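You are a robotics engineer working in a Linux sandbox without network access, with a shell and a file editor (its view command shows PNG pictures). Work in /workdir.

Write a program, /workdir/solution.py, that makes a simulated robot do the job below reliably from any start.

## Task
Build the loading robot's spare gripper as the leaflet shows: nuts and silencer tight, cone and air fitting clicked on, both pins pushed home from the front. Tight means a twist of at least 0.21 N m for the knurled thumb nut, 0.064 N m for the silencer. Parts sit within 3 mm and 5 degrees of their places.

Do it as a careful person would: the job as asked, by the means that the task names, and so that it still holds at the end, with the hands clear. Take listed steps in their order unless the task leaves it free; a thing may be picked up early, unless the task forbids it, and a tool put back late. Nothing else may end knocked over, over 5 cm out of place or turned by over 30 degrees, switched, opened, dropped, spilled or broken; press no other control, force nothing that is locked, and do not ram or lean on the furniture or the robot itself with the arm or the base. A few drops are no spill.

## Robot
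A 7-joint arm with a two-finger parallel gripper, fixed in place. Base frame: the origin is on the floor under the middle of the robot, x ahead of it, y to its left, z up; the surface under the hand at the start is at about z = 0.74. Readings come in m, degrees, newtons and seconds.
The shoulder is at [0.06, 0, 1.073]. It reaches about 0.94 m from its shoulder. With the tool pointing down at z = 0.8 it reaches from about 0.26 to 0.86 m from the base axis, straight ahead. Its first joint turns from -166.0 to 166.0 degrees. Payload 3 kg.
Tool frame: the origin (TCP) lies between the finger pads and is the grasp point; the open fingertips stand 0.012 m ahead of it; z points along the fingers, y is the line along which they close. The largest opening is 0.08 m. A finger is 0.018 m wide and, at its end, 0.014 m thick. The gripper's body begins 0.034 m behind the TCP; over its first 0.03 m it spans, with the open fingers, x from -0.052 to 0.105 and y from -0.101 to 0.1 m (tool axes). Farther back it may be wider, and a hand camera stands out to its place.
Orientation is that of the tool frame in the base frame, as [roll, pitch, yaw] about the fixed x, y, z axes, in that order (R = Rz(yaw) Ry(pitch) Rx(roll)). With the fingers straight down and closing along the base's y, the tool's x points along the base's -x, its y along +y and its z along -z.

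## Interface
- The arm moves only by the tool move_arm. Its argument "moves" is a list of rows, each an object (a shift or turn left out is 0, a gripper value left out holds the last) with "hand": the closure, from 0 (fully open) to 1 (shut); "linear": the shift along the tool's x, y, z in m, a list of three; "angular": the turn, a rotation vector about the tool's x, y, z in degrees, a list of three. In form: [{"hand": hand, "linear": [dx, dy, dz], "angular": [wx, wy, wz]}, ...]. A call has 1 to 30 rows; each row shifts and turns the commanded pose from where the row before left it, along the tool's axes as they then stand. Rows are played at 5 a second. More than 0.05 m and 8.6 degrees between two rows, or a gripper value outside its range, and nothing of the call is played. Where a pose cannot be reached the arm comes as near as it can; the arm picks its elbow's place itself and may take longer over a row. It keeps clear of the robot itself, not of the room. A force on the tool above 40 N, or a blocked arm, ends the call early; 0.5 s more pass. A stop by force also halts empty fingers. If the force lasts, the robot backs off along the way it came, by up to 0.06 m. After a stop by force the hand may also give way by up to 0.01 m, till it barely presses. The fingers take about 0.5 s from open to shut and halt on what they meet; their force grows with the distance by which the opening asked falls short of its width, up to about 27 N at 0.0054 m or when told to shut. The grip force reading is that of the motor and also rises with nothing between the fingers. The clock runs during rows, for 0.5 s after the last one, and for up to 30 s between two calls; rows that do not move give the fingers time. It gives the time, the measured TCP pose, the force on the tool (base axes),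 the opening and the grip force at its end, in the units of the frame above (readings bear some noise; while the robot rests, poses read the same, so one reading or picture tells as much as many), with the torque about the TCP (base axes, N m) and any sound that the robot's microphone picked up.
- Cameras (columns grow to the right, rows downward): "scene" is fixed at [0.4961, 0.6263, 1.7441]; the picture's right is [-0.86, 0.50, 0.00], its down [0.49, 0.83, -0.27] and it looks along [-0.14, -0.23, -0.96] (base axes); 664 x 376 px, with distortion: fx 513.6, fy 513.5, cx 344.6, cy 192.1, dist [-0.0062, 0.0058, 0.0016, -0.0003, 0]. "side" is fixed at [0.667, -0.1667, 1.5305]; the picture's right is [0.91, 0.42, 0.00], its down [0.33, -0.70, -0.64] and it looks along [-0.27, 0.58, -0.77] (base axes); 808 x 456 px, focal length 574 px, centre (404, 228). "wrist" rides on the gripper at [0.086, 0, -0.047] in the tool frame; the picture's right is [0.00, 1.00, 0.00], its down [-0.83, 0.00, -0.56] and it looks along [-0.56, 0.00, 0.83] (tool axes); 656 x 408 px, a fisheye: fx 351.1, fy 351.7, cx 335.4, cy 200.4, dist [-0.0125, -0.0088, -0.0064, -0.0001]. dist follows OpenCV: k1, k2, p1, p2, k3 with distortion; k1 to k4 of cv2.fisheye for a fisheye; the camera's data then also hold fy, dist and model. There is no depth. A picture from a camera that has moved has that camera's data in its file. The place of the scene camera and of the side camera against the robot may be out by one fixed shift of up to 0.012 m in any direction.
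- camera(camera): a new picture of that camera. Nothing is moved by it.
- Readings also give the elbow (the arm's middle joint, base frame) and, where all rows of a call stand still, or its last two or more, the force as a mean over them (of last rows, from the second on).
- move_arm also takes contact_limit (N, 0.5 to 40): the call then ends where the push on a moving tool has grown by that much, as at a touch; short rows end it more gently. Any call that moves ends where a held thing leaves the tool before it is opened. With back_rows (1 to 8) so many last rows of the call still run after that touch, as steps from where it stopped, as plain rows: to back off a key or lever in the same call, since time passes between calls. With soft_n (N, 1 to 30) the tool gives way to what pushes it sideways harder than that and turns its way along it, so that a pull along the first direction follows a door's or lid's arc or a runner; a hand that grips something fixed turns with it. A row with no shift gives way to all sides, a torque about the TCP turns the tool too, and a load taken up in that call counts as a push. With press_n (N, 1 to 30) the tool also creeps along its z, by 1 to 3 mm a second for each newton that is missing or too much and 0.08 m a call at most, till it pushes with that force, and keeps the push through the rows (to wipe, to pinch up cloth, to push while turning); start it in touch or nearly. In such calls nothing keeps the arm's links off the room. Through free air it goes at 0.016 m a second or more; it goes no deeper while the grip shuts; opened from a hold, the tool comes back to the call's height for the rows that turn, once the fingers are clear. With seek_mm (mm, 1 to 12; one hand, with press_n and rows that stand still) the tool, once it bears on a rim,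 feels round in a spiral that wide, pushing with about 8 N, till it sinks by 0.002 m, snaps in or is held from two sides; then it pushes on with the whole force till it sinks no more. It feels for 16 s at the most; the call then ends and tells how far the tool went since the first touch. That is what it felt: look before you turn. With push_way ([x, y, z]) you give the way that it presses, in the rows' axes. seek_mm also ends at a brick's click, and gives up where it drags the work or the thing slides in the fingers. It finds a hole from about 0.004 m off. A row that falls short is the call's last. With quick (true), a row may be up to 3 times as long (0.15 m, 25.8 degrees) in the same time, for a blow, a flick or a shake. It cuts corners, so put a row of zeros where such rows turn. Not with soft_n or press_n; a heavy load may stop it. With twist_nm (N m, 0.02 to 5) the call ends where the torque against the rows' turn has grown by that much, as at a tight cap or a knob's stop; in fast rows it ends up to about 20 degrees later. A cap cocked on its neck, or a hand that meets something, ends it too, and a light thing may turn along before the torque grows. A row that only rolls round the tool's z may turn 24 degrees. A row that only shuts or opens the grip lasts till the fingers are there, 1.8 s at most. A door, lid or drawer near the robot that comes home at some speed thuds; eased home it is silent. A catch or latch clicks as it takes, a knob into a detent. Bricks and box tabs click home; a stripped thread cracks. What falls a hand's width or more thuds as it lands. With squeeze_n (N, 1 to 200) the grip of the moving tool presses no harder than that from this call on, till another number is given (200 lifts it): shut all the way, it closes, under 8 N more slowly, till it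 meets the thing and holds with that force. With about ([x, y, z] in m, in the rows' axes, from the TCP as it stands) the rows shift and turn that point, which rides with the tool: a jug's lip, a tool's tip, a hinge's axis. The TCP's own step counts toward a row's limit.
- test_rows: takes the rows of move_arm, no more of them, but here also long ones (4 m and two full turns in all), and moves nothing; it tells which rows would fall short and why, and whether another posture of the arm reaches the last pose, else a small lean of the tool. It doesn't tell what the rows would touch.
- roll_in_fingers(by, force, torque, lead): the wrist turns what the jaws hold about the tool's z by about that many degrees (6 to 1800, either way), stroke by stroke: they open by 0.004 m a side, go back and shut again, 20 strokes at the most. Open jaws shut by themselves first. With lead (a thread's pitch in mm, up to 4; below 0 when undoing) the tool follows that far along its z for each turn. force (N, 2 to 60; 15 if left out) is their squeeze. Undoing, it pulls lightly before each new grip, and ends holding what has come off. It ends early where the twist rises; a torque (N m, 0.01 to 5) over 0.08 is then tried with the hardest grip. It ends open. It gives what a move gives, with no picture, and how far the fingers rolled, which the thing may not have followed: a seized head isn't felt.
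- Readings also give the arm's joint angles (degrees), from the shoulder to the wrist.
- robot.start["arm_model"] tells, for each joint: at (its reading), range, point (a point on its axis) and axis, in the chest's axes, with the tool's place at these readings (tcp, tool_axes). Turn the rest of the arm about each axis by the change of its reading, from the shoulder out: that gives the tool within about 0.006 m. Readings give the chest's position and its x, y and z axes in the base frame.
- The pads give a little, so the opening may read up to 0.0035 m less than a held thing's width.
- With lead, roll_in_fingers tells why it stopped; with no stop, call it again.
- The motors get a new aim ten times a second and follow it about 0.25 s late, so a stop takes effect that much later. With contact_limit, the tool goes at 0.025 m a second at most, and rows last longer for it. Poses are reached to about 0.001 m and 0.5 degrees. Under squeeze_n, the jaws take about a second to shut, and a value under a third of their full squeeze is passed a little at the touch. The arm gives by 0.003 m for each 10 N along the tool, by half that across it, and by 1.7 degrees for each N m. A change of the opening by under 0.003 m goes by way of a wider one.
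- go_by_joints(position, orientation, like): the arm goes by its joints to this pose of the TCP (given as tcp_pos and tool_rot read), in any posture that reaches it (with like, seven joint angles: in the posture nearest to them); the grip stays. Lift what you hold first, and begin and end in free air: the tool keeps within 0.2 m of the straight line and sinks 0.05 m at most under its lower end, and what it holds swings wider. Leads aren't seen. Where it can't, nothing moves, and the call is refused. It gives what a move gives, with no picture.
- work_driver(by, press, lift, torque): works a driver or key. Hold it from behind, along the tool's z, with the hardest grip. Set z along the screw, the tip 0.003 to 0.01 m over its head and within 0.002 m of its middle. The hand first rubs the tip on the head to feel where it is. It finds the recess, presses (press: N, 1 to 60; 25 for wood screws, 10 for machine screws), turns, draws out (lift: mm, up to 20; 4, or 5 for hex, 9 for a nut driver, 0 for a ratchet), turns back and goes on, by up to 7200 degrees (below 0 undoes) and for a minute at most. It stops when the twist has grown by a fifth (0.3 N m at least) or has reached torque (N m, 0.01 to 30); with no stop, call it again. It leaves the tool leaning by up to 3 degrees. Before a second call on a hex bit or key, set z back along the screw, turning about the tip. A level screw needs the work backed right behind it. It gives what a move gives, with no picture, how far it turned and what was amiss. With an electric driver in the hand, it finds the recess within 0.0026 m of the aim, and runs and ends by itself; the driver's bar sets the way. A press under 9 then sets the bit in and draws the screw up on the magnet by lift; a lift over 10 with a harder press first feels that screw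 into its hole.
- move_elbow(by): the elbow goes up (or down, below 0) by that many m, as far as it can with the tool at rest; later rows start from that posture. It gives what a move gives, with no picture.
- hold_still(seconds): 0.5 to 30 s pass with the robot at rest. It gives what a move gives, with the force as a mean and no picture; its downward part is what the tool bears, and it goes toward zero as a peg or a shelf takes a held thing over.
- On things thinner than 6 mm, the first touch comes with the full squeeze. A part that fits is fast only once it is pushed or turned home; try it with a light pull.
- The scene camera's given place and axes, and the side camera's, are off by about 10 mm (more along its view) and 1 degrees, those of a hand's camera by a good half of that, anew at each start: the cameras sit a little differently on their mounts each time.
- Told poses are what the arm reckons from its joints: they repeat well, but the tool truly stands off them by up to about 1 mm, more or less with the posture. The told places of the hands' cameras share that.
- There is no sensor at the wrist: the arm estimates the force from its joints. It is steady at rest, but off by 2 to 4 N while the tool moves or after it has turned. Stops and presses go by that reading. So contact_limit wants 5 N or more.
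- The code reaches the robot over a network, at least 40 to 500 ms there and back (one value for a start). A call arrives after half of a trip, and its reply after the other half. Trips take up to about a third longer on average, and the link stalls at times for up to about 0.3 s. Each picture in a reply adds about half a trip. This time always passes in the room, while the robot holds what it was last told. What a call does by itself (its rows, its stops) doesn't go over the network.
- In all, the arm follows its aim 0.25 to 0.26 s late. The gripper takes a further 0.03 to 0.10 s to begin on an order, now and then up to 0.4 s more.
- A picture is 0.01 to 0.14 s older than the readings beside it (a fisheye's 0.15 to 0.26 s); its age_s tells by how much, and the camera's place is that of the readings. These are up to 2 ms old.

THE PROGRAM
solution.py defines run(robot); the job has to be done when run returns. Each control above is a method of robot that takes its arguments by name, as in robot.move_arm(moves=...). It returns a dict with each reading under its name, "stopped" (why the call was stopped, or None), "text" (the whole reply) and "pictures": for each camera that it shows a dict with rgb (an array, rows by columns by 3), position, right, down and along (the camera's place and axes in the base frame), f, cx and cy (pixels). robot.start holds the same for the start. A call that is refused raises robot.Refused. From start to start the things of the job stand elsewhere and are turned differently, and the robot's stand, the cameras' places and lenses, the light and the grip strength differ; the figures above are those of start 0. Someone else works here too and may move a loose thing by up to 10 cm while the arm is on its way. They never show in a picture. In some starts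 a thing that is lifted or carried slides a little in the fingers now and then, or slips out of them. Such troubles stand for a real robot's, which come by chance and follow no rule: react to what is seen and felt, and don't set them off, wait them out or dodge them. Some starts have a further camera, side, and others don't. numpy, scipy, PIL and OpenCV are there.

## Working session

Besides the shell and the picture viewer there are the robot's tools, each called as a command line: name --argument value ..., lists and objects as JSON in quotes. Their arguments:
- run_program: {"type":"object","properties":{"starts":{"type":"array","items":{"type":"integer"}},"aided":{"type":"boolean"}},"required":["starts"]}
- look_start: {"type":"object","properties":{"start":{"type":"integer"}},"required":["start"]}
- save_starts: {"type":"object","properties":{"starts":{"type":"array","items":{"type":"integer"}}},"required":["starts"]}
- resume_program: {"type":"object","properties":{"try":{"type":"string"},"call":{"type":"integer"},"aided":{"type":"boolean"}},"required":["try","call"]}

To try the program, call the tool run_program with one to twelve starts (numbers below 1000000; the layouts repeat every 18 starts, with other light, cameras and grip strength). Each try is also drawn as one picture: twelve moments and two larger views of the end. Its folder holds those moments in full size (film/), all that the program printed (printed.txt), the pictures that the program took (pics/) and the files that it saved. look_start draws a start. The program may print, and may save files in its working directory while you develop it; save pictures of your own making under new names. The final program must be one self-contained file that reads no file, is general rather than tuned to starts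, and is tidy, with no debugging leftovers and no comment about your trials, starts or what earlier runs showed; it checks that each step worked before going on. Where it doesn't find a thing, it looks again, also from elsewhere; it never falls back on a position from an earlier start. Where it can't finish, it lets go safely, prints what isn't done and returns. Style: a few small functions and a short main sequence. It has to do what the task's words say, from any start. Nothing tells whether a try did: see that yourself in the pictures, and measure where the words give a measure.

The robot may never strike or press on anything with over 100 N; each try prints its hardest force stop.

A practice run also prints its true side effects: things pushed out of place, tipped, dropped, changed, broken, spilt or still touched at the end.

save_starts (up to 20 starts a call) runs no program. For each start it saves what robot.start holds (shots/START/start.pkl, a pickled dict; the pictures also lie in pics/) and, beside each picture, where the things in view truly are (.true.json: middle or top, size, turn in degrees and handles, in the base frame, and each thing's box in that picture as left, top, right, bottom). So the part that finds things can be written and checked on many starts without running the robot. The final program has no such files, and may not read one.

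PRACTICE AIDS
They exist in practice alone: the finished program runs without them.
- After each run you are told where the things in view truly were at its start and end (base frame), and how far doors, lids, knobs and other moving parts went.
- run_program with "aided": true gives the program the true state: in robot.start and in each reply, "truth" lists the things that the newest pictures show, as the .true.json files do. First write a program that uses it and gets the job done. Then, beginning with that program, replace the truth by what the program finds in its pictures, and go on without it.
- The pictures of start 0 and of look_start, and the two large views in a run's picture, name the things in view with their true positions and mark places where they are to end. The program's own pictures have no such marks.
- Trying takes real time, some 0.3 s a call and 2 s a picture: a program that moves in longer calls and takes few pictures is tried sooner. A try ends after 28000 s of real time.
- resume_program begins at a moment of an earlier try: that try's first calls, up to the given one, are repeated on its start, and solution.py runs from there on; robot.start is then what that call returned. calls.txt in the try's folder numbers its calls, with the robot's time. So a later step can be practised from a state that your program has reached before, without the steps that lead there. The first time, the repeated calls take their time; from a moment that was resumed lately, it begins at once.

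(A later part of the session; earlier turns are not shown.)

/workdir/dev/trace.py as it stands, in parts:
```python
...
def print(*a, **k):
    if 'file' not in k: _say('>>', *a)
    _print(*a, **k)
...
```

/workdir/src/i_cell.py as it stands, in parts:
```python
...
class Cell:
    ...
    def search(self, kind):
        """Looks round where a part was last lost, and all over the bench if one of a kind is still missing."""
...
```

```bash
cd /workdir; cat src/j_handle.py src/b_parts.py; cat dev/trace.py; ls runs | tail -15; ls runs/014_start40
```

```text
# ---------------------------------------------------------------- handling a part

class Load:
    """A part in the fingers; held is its pose in the tool's frame."""

    def __init__(self, kind, held, width):
        self.kind, self.shape, self.held, self.width = kind, SHAPES[kind], held, width

    def hand_for(self, pose):
        return pose @ inv(self.held)


def ends_of(cell, step):
    return alike(step.kind, cell.base @ step.seat @ shift(z=step.short))


def plan_for(cell, thing, ends, depth):
    """The cheapest plan that the arm can carry out, or None."""
    for plan in itertools.islice(plans(thing, ends, depth, cell.obstacles(thing), cell.floor), 6):
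        last, height = plan.end @ inv(plan.held), cell.floor + 180
        if cell.arm.reaches(raised(plan.hand, height), plan.hand, raised(plan.hand, height), raised(last, height), last):
            return plan


def moved_to(thing, spot, yaw):
    """The pose of a thing that is turned about the vertical and set down just over a spot of the bench."""
    pose = turn(z=yaw) @ shift(*-thing.middle) @ thing.pose
    return shift(*spot + Z * (1 - carry(pose, thing.shape.corners)[:, 2].min())) @ pose


def detour(cell, thing, step):
    """A plan to set a part down where, and how, it can be taken up for its step."""
    upside_down = thing.pose[2, 2] < -0.7
    resting = Thing(thing.kind, rests(thing.kind)[1]) if upside_down else thing
    for spot in cell.free_spots(thing):
        options = []
        for pose in [moved_to(resting, spot, yaw) for yaw in range(0, 360, 30)]:
            onward = plans(Thing(thing.kind, pose), ends_of(cell, step), step.depth, cell.obstacles(thing), cell.floor)
            options += [(plan.cost, pose) for plan in itertools.islice(onward, 1)]
        least = min([cost for cost, _ in options], default=0)
        plan = options and plan_for(cell, thing, [pose for cost, pose in options if cost < least + 2], 0)
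        if plan:
            return plan
    raise Trouble(f'the fingers cannot get at the {thing.kind}')


def look_closely(cell, thing, hand):
    """Looks at a loose part from over where the hand is to take it and updates its pose; False if it is gone."""
    view = cell.look_from(hand_at(within(hand[:3, 3], 310, 765) + 55 * Z, yaw_of(hand)))
    view.screens = [other for other in cell.loose + cell.built if other is not thing and norm(other.middle - thing.middle) < 160]
    seen = max((at_rest([view], guess, cell.floor) for guess in (thing, closer([view], thing, 6))), key=lambda t: t.score)
    thing.pose, moved = seen.pose, norm(seen.middle - thing.middle)
    return seen.score > (0.35 if moved < 2.5 else 0.55)


def locate(cell, step):
    """The loose part that is easiest to take for a step, freshly looked at."""
    for _ in range(4):
        cell.search(step.kind)
        options = [(next(plans(thing, ends_of(cell, step), step.depth - step.short, cell.obstacles(thing), cell.floor),
                         Plan(np.inf, hand_at(thing.middle, bearing(thing.middle)), None, None, None)), thing)
                   for thing in cell.loose if thing.kind == step.kind]
        if options:
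            plan, thing = min(options, key=lambda option: option[0].cost)
            if not look_closely(cell, thing, plan.hand):
                cell.forget(thing)
            if cell.lost_at is None:
                return thing
    raise Trouble(f'the {step.kind} is not to be found')


def grasp(cell, thing, plan):
    """Comes down on a part and closes the fingers on it."""
    arm = cell.arm
    if abs(gap(arm.pose, plan.hand)[3:]).max() > 3 or norm((arm.pose - plan.hand)[:2, 3]) > 6:
        cell.go(shift(z=30) @ plan.hand)
    arm.grip(plan.width + SLACK)
    arm.move(raised(plan.hand, arm.pose[2, 3]))
    if arm.feel(plan.hand, step=5):
        arm.settle(plan.hand)
    elif arm.pose[2, 3] - plan.hand[2, 3] < 4:
        arm.move(shift(z=2) @ arm.pose)
    else:
        raise Trouble(f'the fingers met something over the {thing.kind}')
    for _ in range(2):
        off = gap(arm.pose, plan.hand) * [1, 0, 1, 0, 1, 0]
        if arm.grip(0) and arm.move(arm.pose) and -4 < arm.opening - plan.width < 1.8:
            cell.loose = [other for other in cell.loose if other is not thing]
            cell.load = Load(thing.kind, nudge(off) @ plan.held, plan.width)
            return
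        arm.grip(plan.width + SLACK)
        arm.move(shift(z=1.5) @ arm.pose)
    raise Trouble(f'the fingers did not close on the {thing.kind}')


def regard(cell):
    """Looks how the load sits in the fingers now, for it may have slid."""
    arm, load, view = cell.arm, cell.load, cell.arm.look()
    axis = (arm.pose @ load.held)[:3, 2]
    slides = [by * axis for by in (0, -5, 5, -10, 10, -15, -20)] + [-by * Z for by in (5, 10) if axis[2] < 0.9]
    best, least = None, 0.33
    for slide, pitch in itertools.product(slides, (0, -8, 8)):
        guess = Thing(load.kind, shift(*slide) @ arm.pose @ turn(y=pitch) @ load.held)
        seen = refined([view], guess, arm.pose, [1.5, 0.2, 2, 0.3, 4, 0.3], by_colour=0.25)
        merit = seen.score - 0.004 * (norm(slide) + abs(pitch)) - 0.04 * slide.any()
        if merit > least:
            best, least = seen, merit
    if best:
        load.held = inv(arm.pose) @ best.pose


def bring(cell, pose):
    """Lifts the load out of where it stands and carries it to over a pose."""
    cell.arm.move(shift(z=20) @ cell.arm.pose, step=10)
    cell.check_load()
    cell.go(cell.load.hand_for(pose))


def release(cell, way):
    """Opens the fingers and draws them off the load along a way."""
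    arm, load = cell.arm, cell.load
    arm.grip(load.width + (6 if load.kind == 'nut' else SLACK))
    cell.load, clear = None, shift(*way * 28) @ arm.pose
    if not arm.move(clear, step=10):
        arm.move(clear, step=10)


def set_down(cell, pose):
    arm, load = cell.arm, cell.load
    bring(cell, shift(z=20) @ pose)
    regard(cell)
    arm.move(raised(load.hand_for(pose), arm.pose[2, 3]))
    if not arm.feel(load.hand_for(pose), step=4):
        arm.move(shift(z=1.5) @ arm.pose)
    cell.check_load()
    cell.loose.append(Thing(load.kind, shift(z=-1) @ pose))
    release(cell, Z)


def fetch(cell, step):
    """Takes up the part for a step, by way of another place if need be. Returns the pose that it is to get to."""
    for _ in range(4):
        thing = locate(cell, step)
        plan = plan_for(cell, thing, ends_of(cell, step), step.depth - step.short)
        if plan:
            grasp(cell, thing, plan)
            return plan.end @ shift(z=-step.short)
        plan = detour(cell, thing, step)
        grasp(cell, thing, plan)
        set_down(cell, plan.end)
    raise Trouble(f'the {step.kind} cannot be turned upright')


# ---------------------------------------------------------------- the kit
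# A part goes in along its -z. The base's origin is under its boss, on its top face; its front is -y.

def chamfered(colour, x, y, *profile):
    """A bar from its half widths and (inset, height) pairs."""
    return Solid(colour, [(sx * (x - inset), sy * (y - inset), z) for sx in SIDES for sy in SIDES for inset, z in profile])


SIDES = (-1, 1)
BENCH = -32.0
PORT_X, PORT_Y, STUD_X, POCKET_X = 60.0, -54.0, 80.0, 31.0

BASE = Shape(
    [block('grey', (-96, 96), (-72, 36), (-22, 0)), block('grey', (-113.5, 113.5), (-79.5, 48.5), (BENCH, -22)),
     lathe('grey', (18.4, 0), (18.4, 14.5), (15.5, 17.5))]
    + [lathe('grey', (7, 0), (7, 67), at=shift(s * STUD_X)) for s in SIDES]
    + [lathe('grey', (3.9, 67), (3.9, 88.8), (2.5, 90.3), at=shift(s * STUD_X)) for s in SIDES],
    [rim(r, shift(s * PORT_X, PORT_Y)) for s in SIDES for r in (4.3, 9.1, 12.0)])

SHAPES = {
    'fitting': Shape([lathe('brass', (3, 0), (3.9, 1.5), (3.9, 8.8)), lathe('brass', (7.9, 8.8), (7.9, 15.2)),
                      lathe('black', (7.4, 15.2), (7.4, 31.2)), lathe('blue', (8.5, 31.2), (8.5, 35.6))],
                     [rim(2.8, shift(z=35.6))]),
    'silencer': Shape([lathe('brass', (3, 0), (3.9, 1.5), (3.9, 8.8)), lathe('brass', (8.5, 8.8), (8.5, 20.8)),
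                       lathe('bronze', (7.4, 20.8), (6, 37), (4, 39))]),
    'collar': Shape([lathe('black', (25.3, 0), (25.3, 8))], [rim(19, shift(z=8)), rim(19, turn(x=180))]),
    'barrel': Shape([lathe('blue', (23.4, 0), (23.4, 58))], [rim(19, shift(z=58)), rim(19, turn(x=180))], bore=19),
    'piston': Shape([lathe('grey', (18.4, 0), (18.4, 14)), lathe('grey', (5.7, 14), (5.7, 110), (3.7, 112))]),
    'spring': Shape([lathe('red', (10.2, 0.8), (10.2, 31.2))]),
    'head': Shape([block('orange', (-96.2, 96.2), (-22, 22), (0, 13.7))]
                  + [block('orange', (s * 18.5, s * 43.6), (-22, 22), (13.7, 36)) for s in SIDES],
                  [rim(9.4, shift(z=13.7))] + [rim(4.7, shift(s * STUD_X, 0, 13.7)) for s in SIDES]
                  + [rim(3.6, shift(s * POCKET_X, t * 22, 25) @ turn(x=-90 * t)) for s in SIDES for t in SIDES]),
    'nut': Shape([lathe('brass', (9, 0), (9, 7.2)), lathe('brass', (14.1, 7.2), (14.1, 20.6))],
                 [rim(4.3, shift(z=20.6)), rim(4.3, turn(x=180))]),
    'bush': Shape([lathe('brass', (8.8, 0), (8.8, 12)), lathe('brass', (12.3, 12), (12.3, 37.4))],
                  [rim(6, shift(z=37.4)), rim(6, turn(x=180))]),
    'cone': Shape([lathe('black', (12, 0), (12, 17.7), (5.4, 27.6))]),
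    'jaw': Shape([chamfered('grey', 5.9, 11.9, (1, 0), (0, 2), (0, 22.2)),
                  chamfered('grey', 4, 16, (0, 22.2), (0, 81.3), (1.5, 84.2))],
                 [rim(3.5, shift(0, t * 11.9, 11) @ turn(x=-90 * t)) for t in SIDES]),
    'pin': Shape([lathe('grey', (1, 0), (2.9, 4.9), (2.9, 47.9)), lathe('red', (7.5, 47.9), (7.5, 74.4))]),
    'pad': Shape([block('black', (-8.4, 8.4), (-20.4, 20.4), (0, 33.8))]),
    'stand': Shape([block('cream', (-105, 105), (-31.7, 31.7), (0, 4))]
                   + [block('cream', (x - 12, x + 12), (-18, 18), (4, 20)) for x in (-80, -20)]
                   + [lathe('cream', (10.5, 4), (10.5, 15.8), at=shift(x)) for x in (35, 85)]),
    'rack': Shape([block('cream', (-55, 55), (-40, 40), (0, 8))]
                  + [block('cream', (s * 22, s * 38), (19, 28), (8, 13)) for s in SIDES]
                  + [block('cream', (x - 1.5, x + 1.5), (-30, -16), (8, 10.5)) for x in (-37.5, -22.5, 22.5, 37.5)]),
    'leaflet': Shape([Solid('paper', [(sx * 210, y + 0.55 * up, 0.835 * up)
                                      for sx in SIDES for y in (0, 3) for up in (0, 300)])]),
    'base': BASE,
}
KIT = dict(fitting=1, silencer=1, collar=1, barrel=1, piston=1, spring=1, head=1, nut=2, bush=1, cone=1,
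           jaw=2, pin=2, pad=2)
FLAT_SIDED = ('head', 'jaw', 'pad')
EITHER_END_UP = ('collar', 'barrel', 'spring')


class Thing:
    def __init__(self, kind, pose, score=1.0):
        self.kind, self.shape, self.pose, self.score = kind, SHAPES[kind], pose, score

    @property
    def middle(self):
        return carry(self.pose, self.shape.middle)

    def overlaps(self, other):
        points = carry(inv(other.pose) @ self.pose, self.shape.skin[::3])
        return np.mean(np.min([solid.distance(points) for solid in other.shape.solids], axis=0) < 1) > 0.15


# ======== dev tracing (not part of the final program)
import pickle as _pk, time as _tm, traceback as _tb
_K = {'seal collar': 'collar', 'cylinder barrel': 'barrel', 'piston': 'piston', 'return spring': 'spring', 'gripper head': 'head', 'rod bush': 'bush',
      'gripper jaw': 'jaw', 'lock pin': 'pin', 'jaw pad': 'pad', 'drive cone': 'cone', 'knurled thumb nut': 'nut', 'air fitting': 'fitting'}
np.set_printoptions(suppress=True, precision=1, linewidth=200)
class _Rec:
    def __init__(s, r):
        s.r = r; s.start = r.start; s.Refused = r.Refused; s.k = RESUME[1] if RESUME else 0; s.last = r.start; s.truth = r.start.get('truth'); s.log = open('log.txt', 'w'); s.tr = open('trace.txt', 'w'); s.pic = 0; s.states = {}
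    def __getattr__(s, name):
        def f(**kw):
            o = getattr(s.r, name)(**kw); s.k += 1
            if 'tcp_pos' in o: s.last = o
            if name == 'camera': s.truth = o.get('truth'); s.pic = s.k
            lines = [l for l in o['text'].split('\n') if not l.startswith(('chest', 'elbow', 'joints allow', 'truth'))]
            s.log.write(f"#{s.k} {name} n={len(kw.get('moves', []))} { {k: v for k, v in kw.items() if k != 'moves'} } " + ' | '.join(lines)[:900] + '\n'); s.log.flush()
            if name != 'camera' and ('leant' in o['text'] or 'passed its limit' in o['text'] or 'blocked' in o['text'] or 'left the tool' in o['text'] or 'heard' in o['text'] or 'seek_mm' in kw or 'short: row' in o['text'] or 'fell short' in o['text'] or 'out of reach' in o['text']):
                _say('    !', [l[:150] for l in lines if not l.startswith(('t:', 'tcp', 'tool', 'wrist', 'grip', 'joint', 'mean', 'stops so', 'hardest'))])
            return o
        return f
def _say(*a): print(f'#{_R.k} {_R.last.get("t", 0):.0f}s', *a, file=_R.tr, flush=True)
def _true(thing):
    L = [t for t in _R.truth or [] if _K.get(t['name']) == thing.kind]
    if not L: return ''
    t = min(L, key=lambda t: norm(np.array(t['centre']) * 1000 - thing.middle))
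    return f"err {(thing.middle - np.array(t['centre']) * 1000) @ _C.base[:3, :3]} tilt {t.get('tilt')}"
def _keep(tag, **kw):
    c = _C
    _R.states[_R.k, tag] = dict(base=c.base, mount=c.arm.mount, mat=c.arm.mat, opening=c.arm.opening, pic=_R.pic, pose=c.arm.pose, load=c.load and (c.load.kind, c.load.held, c.load.width), truth=_R.truth,
        **{n: [(t.kind, t.pose) for t in getattr(c, n)] for n in ('built', 'loose', 'fixtures')}, **kw)
    _pk.dump(_R.states, open('states.pkl', 'wb'))
_seen = []
def _wrap(name, before=None, after=None, owner=None):
    g = getattr(owner, name) if owner else globals()[name]
    def f(*a, **k):
        ctx = before(*a, **k) if before else None
        t0 = _tm.process_time(); r = g(*a, **k)
        if after: after(r, ctx, *a, **k)
        return r
    setattr(owner, name, f) if owner else globals().__setitem__(name, f)
def _setc(c, *a):
    global _C; _C = c
def _loc(t): return f'{t.kind}{carry(inv(_C.base), t.middle).round().astype(int).tolist()}' + ('' if t.pose[2, 2] > .97 else f'z{t.pose[2, 2]:.1f}') + f' {t.score:.2f}'
_wrap('refined', after=lambda r, c, *a, **k: _seen.append(r))
_wrap('__init__', _setc, lambda r, c, cell, arm: _say('base', gap(np.eye(4), cell.base), 'mount', gap(np.eye(4), arm.mount)), Cell)
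_wrap('take_stock', lambda c, *a: len(c.loose), lambda r, n, c, *a: _say('  stock', [_loc(t) for t in c.loose[n:] if n or t.pose[2, 2] < .97 or t.score < .55], 'missing', dict(c.missing())), Cell)
_wrap('build', lambda c, s: (_say(s.kind.upper(), 'cpu', round(_tm.process_time())), _keep('build')))
_wrap('plan_for', None, lambda p, _, c, t, e, d: _say('  plan', _loc(t), p and f'c{p.cost:.1f} lean {lean(p.hand):.0f}/{lean(p.end @ inv(p.held)):.0f} roll {wrist_roll(p.hand):.0f}/{wrist_roll(p.end @ inv(p.held)):.0f} w{p.width} at {inv(p.held)[:3, 3]}'))
_wrap('look_closely', lambda c, t, h: t.pose, lambda r, p, c, t, h: (_say('  look', r, [round(float(s.score), 2) for s in _seen[-2:]], 'moved', gap(p, t.pose), _true(t)), _keep('look', before=(t.kind, p), after=t.pose)))
_wrap('grasp', None, lambda r, _, c, t, p: _say('  grasp w', round(c.arm.opening, 1), 'off', gap(p.hand, c.arm.pose), 'F', c.arm.force, 'g', _R.last['grip_force']))
_wrap('regard', lambda c: (_seen.clear(), c.load.held)[1], lambda r, h, c: (_say('  regard', gap(np.eye(4), c.load.held @ inv(h)), round(float(_seen[0].score), 2), round(float(max(s.score for s in _seen)), 2), _true(Thing(c.load.kind, c.arm.pose @ c.load.held))), _keep('regard', before=h)))
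_wrap('way_left', None, lambda r, _, c, seat: _lefts.append(round(float(r), 1)) if not _lefts or abs(_lefts[-1] - r) > .15 else 0)
_lefts = []
_wrap('push_home', lambda *a: _lefts.clear(), lambda r, _, c, s, seat: _say('  push', r, _lefts, 'at', (inv(seat) @ c.arm.pose @ c.load.held)[:3, 3], 'F', c.arm.force, 'J', np.round(c.arm.joints).astype(int).tolist()))
_wrap('start_thread', None, lambda r, _, c, s, a: _say('  thread caught', round(a), 'left', round(way_left(c, c.base @ s.seat), 1)))
_rolls = []
_wrap('roll', lambda a, *x, **k: wrist_roll(a.pose), lambda r, w, a, *x, **k: k and _rolls.append(f'{w - wrist_roll(a.pose):.0f}{"" if r else "!"}'), Arm)
_wrap('forget', lambda c, t: _say('  FORGET', _loc(t), _true(t)), None, Cell)
_wrap('swing', None, lambda r, _, c, s: _rolls.append(f'[{wrist_roll(r[0]):.0f}/{r[1]}]'))
_wrap('straighten', lambda a, t: list(a.joints), lambda r, j, a, t: abs(j[2]) > 22 and _say('  straighten', np.round(j).astype(int).tolist(), '>', np.round(a.joints).astype(int).tolist()), Arm)
_wrap('fasten', lambda *a: _rolls.clear(), lambda r, _, c, s, seat: _say('  fasten', r, ' '.join(_rolls), 'left', round(way_left(c, seat), 1) if c.load else None, 'F', c.arm.force))
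_wrap('inspect', lambda *a: _seen.clear(), lambda r, _, c, s, a: (_say('  inspect', r if r is None else round(r, 1), [(round(float((inv(c.base @ s.seat) @ t.pose)[2, 3]), 1), round(float(t.score), 2)) for t in _seen[:1] + sorted(_seen[1:], key=lambda t: -t.score)[:2]], _true(Thing(s.kind, c.base @ s.seat))), _keep('inspect', step=STEPS.index(s) if 0 else [i for i, q in enumerate(STEPS) if q is s][0])))
_wrap('set_down', lambda c, p: _say('  set down at', carry(inv(c.base), p[:3, 3])))
_print = print
def print(*a, **k):
    if 'file' not in k: _say('>>', *a)
    _print(*a, **k)
_run = run
def run(robot):
    global _R, STEPS; _R = _Rec(robot)
    if RESUME:
        st = _pk.loads(RESUME[0])
        def init(c, arm):
            _setc(c); c.arm, c.base, arm.mount, arm.mat = arm, st['base'], st['mount'], st['mat']; c.floor = c.base[2, 3] + BENCH; c.load = None; c.lost_at = None
            for n in ('built', 'loose', 'fixtures'): setattr(c, n, [Thing(*t) for t in st[n]])
        Cell.__init__ = init; STEPS = STEPS[len(st['built']) - 1:][:RESUME[2]]
    try: _run(_R)
    except Exception: _tb.print_exc(); _say(_tb.format_exc())
012_start31
012_start32
013_start32
014_start36
014_start38
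014_start39
014_start40
014_start42
014_start43
014_start44
014_start46
014_start48
014_start50
014_start51
014_start52
calls.txt
film
film.png
log.txt
pics
printed.txt
solution.py
states.pkl
trace.txt
```

```bash
cd /workdir; for s in 40 43 44 46 50; do echo "== $s"; grep -n "passed its limit\|fasten\|thread caught\|^#[0-9]* [0-9]*s NUT" runs/014_start$s/trace.txt | cut -c1-260; done
```

```text
== 40
11:#51 124s   fasten True  left -0.1 F [-0.7 -0.5  5. ]
20:#76 178s   thread caught 80 left 3.1
21:#166 316s   fasten True [135/80] 2! 71! left 2.0 F [ 1.8 -1.9  0.2]
39:#219 418s   fasten True  left -1.2 F [0.4 1.2 4.1]
47:#241 457s   fasten True  left 0.1 F [-1.7  0.   4.9]
56:#262 498s   fasten True  left 0.7 F [0. 0. 4.]
64:#282 540s   fasten True  left 38.7 F [-0.6  0.  -0.9]
72:#304 584s   fasten True  left -0.1 F [-3.4  0.5  2.6]
74:#308 592s NUT cpu 54
80:#326 627s   thread caught 100 left 6.9
81:#445 818s     ! ['stopped in row 1: the force on the tool passed its limit at 40 N (the readings are from after the stop); the commanded pose is now the measured one']
82:#456 834s   fasten True [75/100] 29! 26! left 1.6 F [1.4 1.7 1.5]
85:#462 846s NUT cpu 55
91:#482 884s   thread caught 110 left 6.6
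92:#582 1043s     ! ['stopped in row 5: the force on the tool passed its limit at 40 N (the readings are from after the stop); the commanded pose is now the measured one']
93:#602 1072s   fasten True [95/110] 11! 11! left 1.1 F [-0.4 -0.3  0.8]
103:#628 1131s   fasten True  left -0.2 F [-0.4  2.   5.3]
112:#647 1168s   fasten True  left 0.4 F [-1.6 -1.   7.5]
120:#666 1206s   fasten True  left 0.5 F [-0.9 -2.4  5.3]
129:#688 1251s   fasten True  left 0.7 F [-1.3  0.3  4.4]
137:#709 1315s   fasten True  left 0.2 F [ 0.8  0.5 -1.9]
153:#752 1425s   fasten True  left -0.6 F [-0.2  0.3 -0.6]
161:#771 1463s   fasten True  left -0.4 F [0.8 1.3 6.5]
169:#790 1503s   fasten True  left -0.5 F [0.6 1.  5.2]
== 43
10:#47 116s   fasten True  left 0.4 F [ 0.7 -0.2  2.8]
19:#75 168s   thread caught 85 left 2.8
20:#160 291s   fasten True [135/85] 11! 82! left 0.3 F [ 0.3  0.7 -1.2]
29:#182 335s   fasten True  left -0.7 F [-1.5 -1.3  2.9]
37:#203 371s   fasten True  left 1.1 F [-1.1 -0.7  2.3]
46:#226 415s   fasten True  left -0.4 F [-0.8 -1.   6.1]
54:#246 453s   fasten True  left 37.6 F [-0.3  0.4 -0.9]
70:#288 530s   fasten True  left -0.4 F [0.2 1.  3.3]
72:#292 537s NUT cpu 53
78:#311 571s   thread caught 100 left 7.2
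79:#431 753s     ! ['stopped in row 4: the force on the tool passed its limit at 40 N (the readings are from after the stop); the commanded pose is now the measured one']
80:#441 765s   fasten True [70/100] 1! 0! left 2.6 F [0.4 1.1 1. ]
83:#447 776s NUT cpu 54
96:#486 846s   thread caught 110 left 7.1
97:#586 996s     ! ['stopped in row 5: the force on the tool passed its limit at 40 N (the readings are from after the stop); the commanded pose is now the measured one']
98:#606 1024s   fasten True [90/110] 56! 7! left 1.5 F [-0.4  0.2  0.5]
107:#632 1074s   fasten True  left 0.0 F [ 0.7 -1.   3.4]
116:#652 1110s   fasten True  left 0.0 F [ 0.5 -0.2  5.2]
124:#671 1145s   fasten True  left 0.0 F [ 0.  -0.4  4.8]
133:#693 1184s   fasten True  left 0.1 F [ 0.3 -1.1  3.4]
141:#715 1250s   fasten True  left 0.5 F [-3.   0.9  1. ]
150:#737 1309s   fasten True  left 0.7 F [-0.4 -4.5  0.9]
159:#759 1352s   fasten True  left -0.3 F [0.3 0.1 6.5]
167:#781 1396s   fasten True  left -0.4 F [-0.9 -1.9  4.9]
== 44
12:#50 110s   fasten True  left -0.3 F [-2.2  1.9  4.1]
21:#74 154s   thread caught 85 left 3.5
22:#159 266s   fasten True [135/85] 1! 10! left 1.1 F [-1.7  0.6  0.3]
31:#183 313s   fasten True  left -0.1 F [-0.4 -0.8  2.8]
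40:#207 352s   fasten True  left 0.8 F [-2.5  0.7  6.1]
48:#227 387s   fasten True  left 0.7 F [-0.9 -0.4  4.5]
56:#246 423s   fasten True  left 38.6 F [0.3 0.5 0.7]
64:#270 467s   fasten True  left 0.2 F [-1.6  0.7  2.8]
66:#274 474s NUT cpu 55
72:#293 505s   thread caught 105 left 7.8
73:#418 674s   fasten True [75/105] 18! 23! left 3.7 F [ 3.6  0.  -1.2]
76:#424 684s NUT cpu 56
82:#439 709s   fasten False  left 7.8 F [-0.3 -0.5 -0.6]
87:#455 736s   thread caught 110 left 7.2
88:#560 884s     ! ['stopped in row 4: the force on the tool passed its limit at 40 N (the readings are from after the stop); the commanded pose is now the measured one']
89:#575 902s   fasten True [95/110] 16! 19! left 0.0 F [ 2.6 -1.6  0.4]
98:#599 948s   fasten True  left -0.3 F [-1.8  0.2  5.4]
107:#618 981s   fasten True  left -0.2 F [0.3 1.  6.2]
115:#638 1018s   fasten True  left 0.4 F [-2.6  0.   4.7]
123:#658 1058s   fasten True  left -0.1 F [-2.4  0.2  4.8]
131:#680 1117s   fasten True  left 1.5 F [ 0.  -0.4 -1.4]
140:#704 1179s   fasten True  left 0.8 F [-0.7 -0.4 -0.6]
149:#728 1221s   fasten True  left -0.0 F [ 2.6 -0.5  5.6]
157:#748 1254s   fasten True  left -0.2 F [-0.9 -0.6  5.3]
== 46
12:#51 106s   fasten True  left 0.6 F [-0.5  0.5  0.4]
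21:#76 148s   thread caught 85 left 4.2
22:#161 249s   fasten True [135/85] 4! 5! left 2.5 F [-1.1 -0.5  0.4]
31:#182 289s   fasten True  left 0.4 F [-2.  -1.5  1.8]
44:#213 335s   fasten True  left 0.1 F [-1.   1.1  2.6]
52:#235 372s   fasten True  left -0.3 F [-0.4  2.1  3.5]
60:#254 404s   fasten True  left 37.3 F [1.5 0.4 0.8]
68:#275 441s   fasten True  left 0.5 F [-1.2 -1.4  2.6]
70:#279 448s NUT cpu 51
76:#297 476s   thread caught 110 left 7.2
77:#376 582s     ! ['stopped in row 1: the force on the tool passed its limit at 40 N (the readings are from after the stop); the commanded pose is now the measured one']
78:#417 637s   fasten True [75/110] 15! 25! left 1.5 F [-0.5  2.4  1.3]
81:#423 647s NUT cpu 52
87:#441 675s   thread caught 100 left 7.5
88:#571 842s   fasten True [90/100] 44! 15! left 1.3 F [-3.5  1.3  0.9]
98:#598 889s   fasten True  left -0.7 F [ 0.  -0.3  3.9]
107:#618 921s   fasten True  left 0.4 F [-0.2 -1.8  5.1]
115:#638 953s   fasten True  left 0.4 F [-0.9 -0.6  3.2]
124:#663 992s   fasten True  left 0.1 F [0.9 0.5 3.3]
133:#685 1049s   fasten True  left 0.1 F [ 0.   2.9 -0.2]
142:#709 1102s   fasten True  left 1.5 F [-1.9  0.1  0. ]
151:#732 1141s   fasten True  left -0.0 F [ 0.5 -0.6  3.3]
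159:#754 1182s   fasten True  left 0.3 F [0.2 0.4 2.8]
== 50
15:#57 112s   fasten True  left 0.1 F [0.7 2.6 2. ]
23:#79 147s   thread caught 50 left 2.7
24:#214 296s   fasten True [135/50] 16! 14! left 0.7 F [2.8 0.3 2.1]
34:#240 357s   fasten True  left -1.2 F [0.3 0.  0.9]
43:#265 397s   fasten True  left 0.0 F [-3.9  3.6  6.1]
51:#285 429s   fasten True  left -1.4 F [ 2.4 -3.3  5.7]
59:#306 463s   fasten True  left 37.3 F [0.6 0.3 0.7]
75:#350 538s   fasten True  left 0.6 F [-0.3 -1.3  2. ]
77:#354 544s NUT cpu 40
83:#373 573s   thread caught 100 left 6.5
84:#493 725s     ! ['stopped in row 4: the force on the tool passed its limit at 40 N (the readings are from after the stop); the commanded pose is now the measured one']
85:#508 741s   fasten True [100/100] 100 16! 15! left 2.2 F [-1.3 -2.1  0.9]
88:#514 751s NUT cpu 41
94:#533 781s   thread caught 110 left 6.9
95:#658 938s   fasten True [125/110] 110 3! 31! left 2.1 F [ 1.5 -0.6  2.4]
104:#682 982s   fasten True  left 0.3 F [0.3 0.5 3.2]
113:#702 1013s   fasten True  left 1.0 F [-0.2  6.   3.1]
121:#724 1048s   fasten True  left 0.1 F [-3.   2.4  4.6]
130:#748 1095s   fasten True  left 0.2 F [-0.3  0.8  3.5]
139:#772 1163s   fasten True  left 1.3 F [-1.8  0.5  0.5]
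154:#812 1270s   fasten True  left 0.9 F [ 0.6 -0.3  0.9]
163:#835 1306s   fasten True  left -0.1 F [-0.6  0.4  2.9]
172:#858 1344s   fasten True  left 0.1 F [-0.3 -0.2  6.4]
```

```bash
cd /workdir; cat > dev/lg.py <<'P'
import sys,re
run,a,b=sys.argv[1],int(sys.argv[2]),int(sys.argv[3])
for l in open(f'runs/{run}/log.txt'):
    k=int(l.split()[0][1:])
    if a<=k<=b:
        g=lambda n:(re.search(n+r': (\[[^\]]*\]|[-\d.]+)',l) or [0,''])[1]
        head=l.split('} ')[0]+'}'
        st=[x for x in l.split(' | ') if 'stop' in x.lower() and 'so far' not in x and 'hardest' not in x or 'heard' in x]
        print(head.replace('move_arm ',''),'t',g(r'\bt'),g('tcp_pos'),g('tool_rot'),'F',g('wrist_force'),'T',g('wrist_torque'),'w',g('gripper_width'),g('grip_force'),[s[-130:] for s in st] or '')
P
python3 dev/lg.py 014_start40 425 470
```

```text
#425 n=1 {'squeeze_n': 30} t 786.5 [0.6154, 0.2089, 0.8747] [-179.9, -0.1, -39.9] F [-1.3, -1.8, 0.6] T [-0.14, 0.06, -0.11] w 0.0282 32.2 
#426 n=5 {} t 788.3 [0.6148, 0.2092, 0.8742] [-179.9, 0.1, -140.1] F [-3.7, -2.2, -2.0] T [-0.04, -0.02, -0.19] w 0.0282 31.9 
#427 n=1 {'squeeze_n': 200} t 789.6 [0.6151, 0.2093, 0.8745] [-179.8, 0.2, -139.9] F [-1.8, 0.9, -1.5] T [-0.24, 0.03, -0.22] w 0.0342 0.1 
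#428 n=5 {} t 791.5 [0.6154, 0.2099, 0.8753] [-179.8, -0.3, -39.1] F [-1.1, -0.1, -0.8] T [-0.23, -0.02, 0.03] w 0.0342 0.1 
#429 n=2 {} t 792.9 [0.6149, 0.2088, 0.8753] [-179.8, 0.2, -39.6] F [-1.3, 0.0, 0.3] T [-0.16, -0.13, 0.01] w 0.0342 0.0 
#430 n=1 {'squeeze_n': 30} t 794.1 [0.6153, 0.2092, 0.8754] [-179.8, 0.2, -39.5] F [0.6, 1.3, 0.1] T [-0.11, -0.13, 0.03] w 0.0282 31.8 
#431 n=5 {} t 796.1 [0.6144, 0.2088, 0.8749] [179.9, 0.0, -139.6] F [-3.7, 1.6, -0.8] T [-0.39, 0.03, -0.17] w 0.0278 32.0 
#432 n=1 {'squeeze_n': 200} t 797.3 [0.6153, 0.2081, 0.8747] [179.9, -0.1, -139.8] F [-1.0, 0.6, -0.7] T [-0.42, 0.06, -0.16] w 0.0349 0.0 
#433 n=5 {} t 799.3 [0.6151, 0.2088, 0.8753] [-180.0, 0.0, -38.8] F [-0.8, -1.0, -0.5] T [-0.11, 0.02, -0.13] w 0.0349 0.0 
#434 n=2 {} t 800.6 [0.6151, 0.2085, 0.8742] [-180.0, 0.1, -39.8] F [-0.6, -0.6, -0.4] T [-0.12, 0.0, -0.14] w 0.0349 0.1 
#435 n=1 {'squeeze_n': 30} t 801.9 [0.6155, 0.2089, 0.8744] [-180.0, 0.1, -39.8] F [0.2, 0.5, 0.2] T [-0.31, 0.19, -0.22] w 0.0282 32.0 
#436 n=5 {} t 803.9 [0.6147, 0.2093, 0.8742] [180.0, -0.1, -139.8] F [-2.8, -0.4, -1.9] T [-0.22, 0.03, -0.03] w 0.0282 32.3 
#437 n=1 {'squeeze_n': 200} t 805.5 [0.6147, 0.2093, 0.8741] [180.0, -0.1, -139.9] F [-0.5, 0.6, -1.7] T [-0.23, 0.14, -0.04] w 0.0342 0.2 
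#438 n=5 {} t 807.3 [0.6149, 0.2095, 0.875] [179.9, 0.0, -38.7] F [-1.6, -1.6, 0.0] T [-0.01, -0.09, -0.19] w 0.0342 0.1 
#439 n=2 {} t 808.6 [0.6151, 0.2091, 0.8751] [179.9, 0.0, -39.7] F [-1.0, -1.3, -0.7] T [-0.03, -0.05, -0.18] w 0.0342 0.1 
#440 n=1 {'squeeze_n': 30} t 809.9 [0.6151, 0.2091, 0.875] [179.9, 0.0, -39.7] F [-0.1, -0.5, -0.9] T [0.13, -0.24, -0.06] w 0.0282 32.0 
#441 n=5 {} t 811.8 [0.6145, 0.2087, 0.874] [-180.0, -0.1, -139.7] F [-5.6, 0.5, 0.3] T [-0.48, 0.06, 0.08] w 0.0282 31.7 
#442 n=1 {'squeeze_n': 200} t 813.5 [0.6146, 0.2087, 0.874] [179.9, 0.0, -139.9] F [-1.4, 1.5, -1.1] T [-0.46, -0.01, -0.1] w 0.0342 0.0 
#443 n=5 {} t 815.4 [0.6154, 0.2096, 0.8749] [-180.0, 0.0, -39.1] F [0.0, -0.4, -0.6] T [-0.06, 0.04, -0.15] w 0.0342 0.1 
#444 n=2 {} t 816.8 [0.615, 0.2084, 0.8745] [180.0, 0.1, -39.6] F [0.7, -1.2, -0.6] T [0.06, 0.15, -0.06] w 0.0342 0.1 
#445 n=1 {'squeeze_n': 30} t 818.4 [0.6154, 0.2089, 0.8744] [179.9, 0.0, -39.6] F [0.8, -1.0, 0.0] T [-0.15, 0.28, -0.03] w 0.0282 31.9 ['the force on the tool passed its limit at 40 N (the readings are from after the stop); the commanded pose is now the measured one\n']
#446 n=5 {} t 820.3 [0.6147, 0.2088, 0.8741] [179.9, 0.1, -139.6] F [-3.9, 1.0, -1.5] T [-0.18, 0.07, -0.04] w 0.0285 31.7 
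#447 n=1 {'squeeze_n': 200} t 821.7 [0.6159, 0.2093, 0.8747] [179.9, 0.1, -139.7] F [-0.6, 0.2, -1.7] T [-0.32, 0.13, -0.16] w 0.0342 0.1 
#448 n=5 {} t 823.6 [0.6151, 0.2089, 0.8745] [-179.7, 0.2, -38.7] F [-0.9, -0.5, -0.4] T [-0.1, -0.01, 0.01] w 0.0342 0.1 
#449 n=2 {} t 824.9 [0.6155, 0.2091, 0.8748] [179.6, 0.1, -39.7] F [-0.9, -0.3, -0.6] T [-0.08, -0.03, -0.01] w 0.0342 0.1 
#450 n=1 {'squeeze_n': 30} t 826.2 [0.6156, 0.2089, 0.8748] [179.6, -0.4, -39.7] F [-0.1, -0.7, -1.1] T [0.02, -0.15, 0.07] w 0.0282 32.0 
#451 n=5 {'twist_nm': 0.25} t 827.7 [0.6152, 0.2088, 0.8749] [179.9, 0.0, -68.9] F [-0.5, -3.1, 0.2] T [0.13, -0.14, 0.01] w 0.0282 31.6 ['stopped in row 3: the torque grew by the amount asked; the commanded pose is now the measured one\n']
#452 n=1 {'squeeze_n': 200} t 828.9 [0.6152, 0.2088, 0.8749] [-180.0, 0.0, -68.9] F [-0.1, -0.7, -0.3] T [0.05, 0.05, -0.02] w 0.0342 0.0 
#453 n=2 {} t 830.2 [0.6152, 0.209, 0.8743] [180.0, -0.2, -38.9] F [1.7, -1.8, 0.9] T [0.26, 0.31, -0.01] w 0.0342 0.1 
#454 n=2 {} t 831.5 [0.6152, 0.2092, 0.875] [180.0, 0.3, -39.7] F [-0.1, -0.4, 0.5] T [0.07, 0.11, 0.0] w 0.0342 0.1 
#455 n=1 {'squeeze_n': 30} t 832.8 [0.6154, 0.209, 0.8751] [180.0, 0.3, -39.7] F [1.2, 0.6, 0.3] T [0.03, 0.06, 0.1] w 0.0282 32.2 
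#456 n=5 {'twist_nm': 0.25} t 834.3 [0.6152, 0.209, 0.8749] [179.8, 0.2, -65.3] F [1.4, 1.7, 1.5] T [0.03, -0.06, -0.13] w 0.0278 31.5 ['stopped in row 2: the torque grew by the amount asked; the commanded pose is now the measured one\n']
#457 n=1 {'squeeze_n': 200} t 835.7 [0.6153, 0.2089, 0.8749] [179.8, 0.3, -65.3] F [1.1, 0.0, 1.1] T [0.03, -0.02, -0.14] w 0.0349 0.2 
#458 n=4 {} t 837.4 [0.6148, 0.2097, 0.9031] [179.8, 0.3, -65.3] F [1.5, 0.2, 0.2] T [-0.08, 0.13, -0.12] w 0.0349 0.0 
#459 n=5 {} t 839.3 [0.614, 0.2086, 1.0797] [179.8, 0.3, -65.3] F [-0.5, -0.2, -0.2] T [0.03, -0.09, -0.15] w 0.0349 0.1 
#460 go_by_joints n=0 {'position': [0.5073920837069077, 0.17389745091976283, 1.0799999999999998], 'orientation': [180.0, 1.2722218725854067e-14, 179.94361964401514], 'like': [np.float64(21.2406755347634), -10, 0, 131, 0, 59, np.float64(21.297055890748254)]} t 843.0 [0.5076, 0.1738, 1.0801] [180.0, 0.0, 179.9] F [-0.5, 0.7, -1.7] T [-0.2, -0.14, -0.16] w 0.0349 0.0 
#461 n=9 {} t 845.7 [0.5976, 0.2097, 0.9304] [179.9, 19.9, 179.9] F [-1.1, 2.2, -1.5] T [-0.38, -0.15, -0.28] w 0.0349 0.0 
#462 camera n=0 {'camera': 'wrist'} t    F  T  w   
#463 n=13 {} t 850.0 [0.4856, 0.41, 0.8135] [-179.8, -0.2, -120.1] F [0.4, 0.6, -0.3] T [0.0, -0.01, -0.07] w 0.0349 0.1 
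#464 camera n=0 {'camera': 'wrist'} t    F  T  w   
#465 test_rows n=5 {} t    F  T  w   
#466 n=7 {} t 853.5 [0.4855, 0.4107, 0.789] [179.9, 0.1, -109.9] F [0.0, 0.0, 0.7] T [-0.1, -0.15, -0.07] w 0.0349 0.0 
#467 n=1 {'squeeze_n': 200} t 855.1 [0.4858, 0.4105, 0.7892] [179.9, 0.1, -109.9] F [-0.1, 0.1, 1.1] T [-0.11, -0.14, -0.09] w 0.0378 0.0 
#468 n=2 {} t 856.5 [0.4858, 0.4105, 0.7892] [179.9, 0.1, -109.9] F [0.0, 0.0, 1.1] T [-0.11, -0.13, -0.09] w 0.0378 0.1 
#469 n=7 {'contact_limit': 8} t 858.9 [0.4859, 0.4103, 0.76] [179.9, 0.1, -109.9] F [0.0, 0.5, -1.1] T [0.06, 0.01, -0.11] w 0.0378 0.0 
#470 n=1 {'squeeze_n': 200} t 860.2 [0.4858, 0.4103, 0.76] [-179.6, 0.0, -109.9] F [0.1, 1.2, -0.9] T [-0.05, 0.06, -0.1] w 0.0282 31.9 
```

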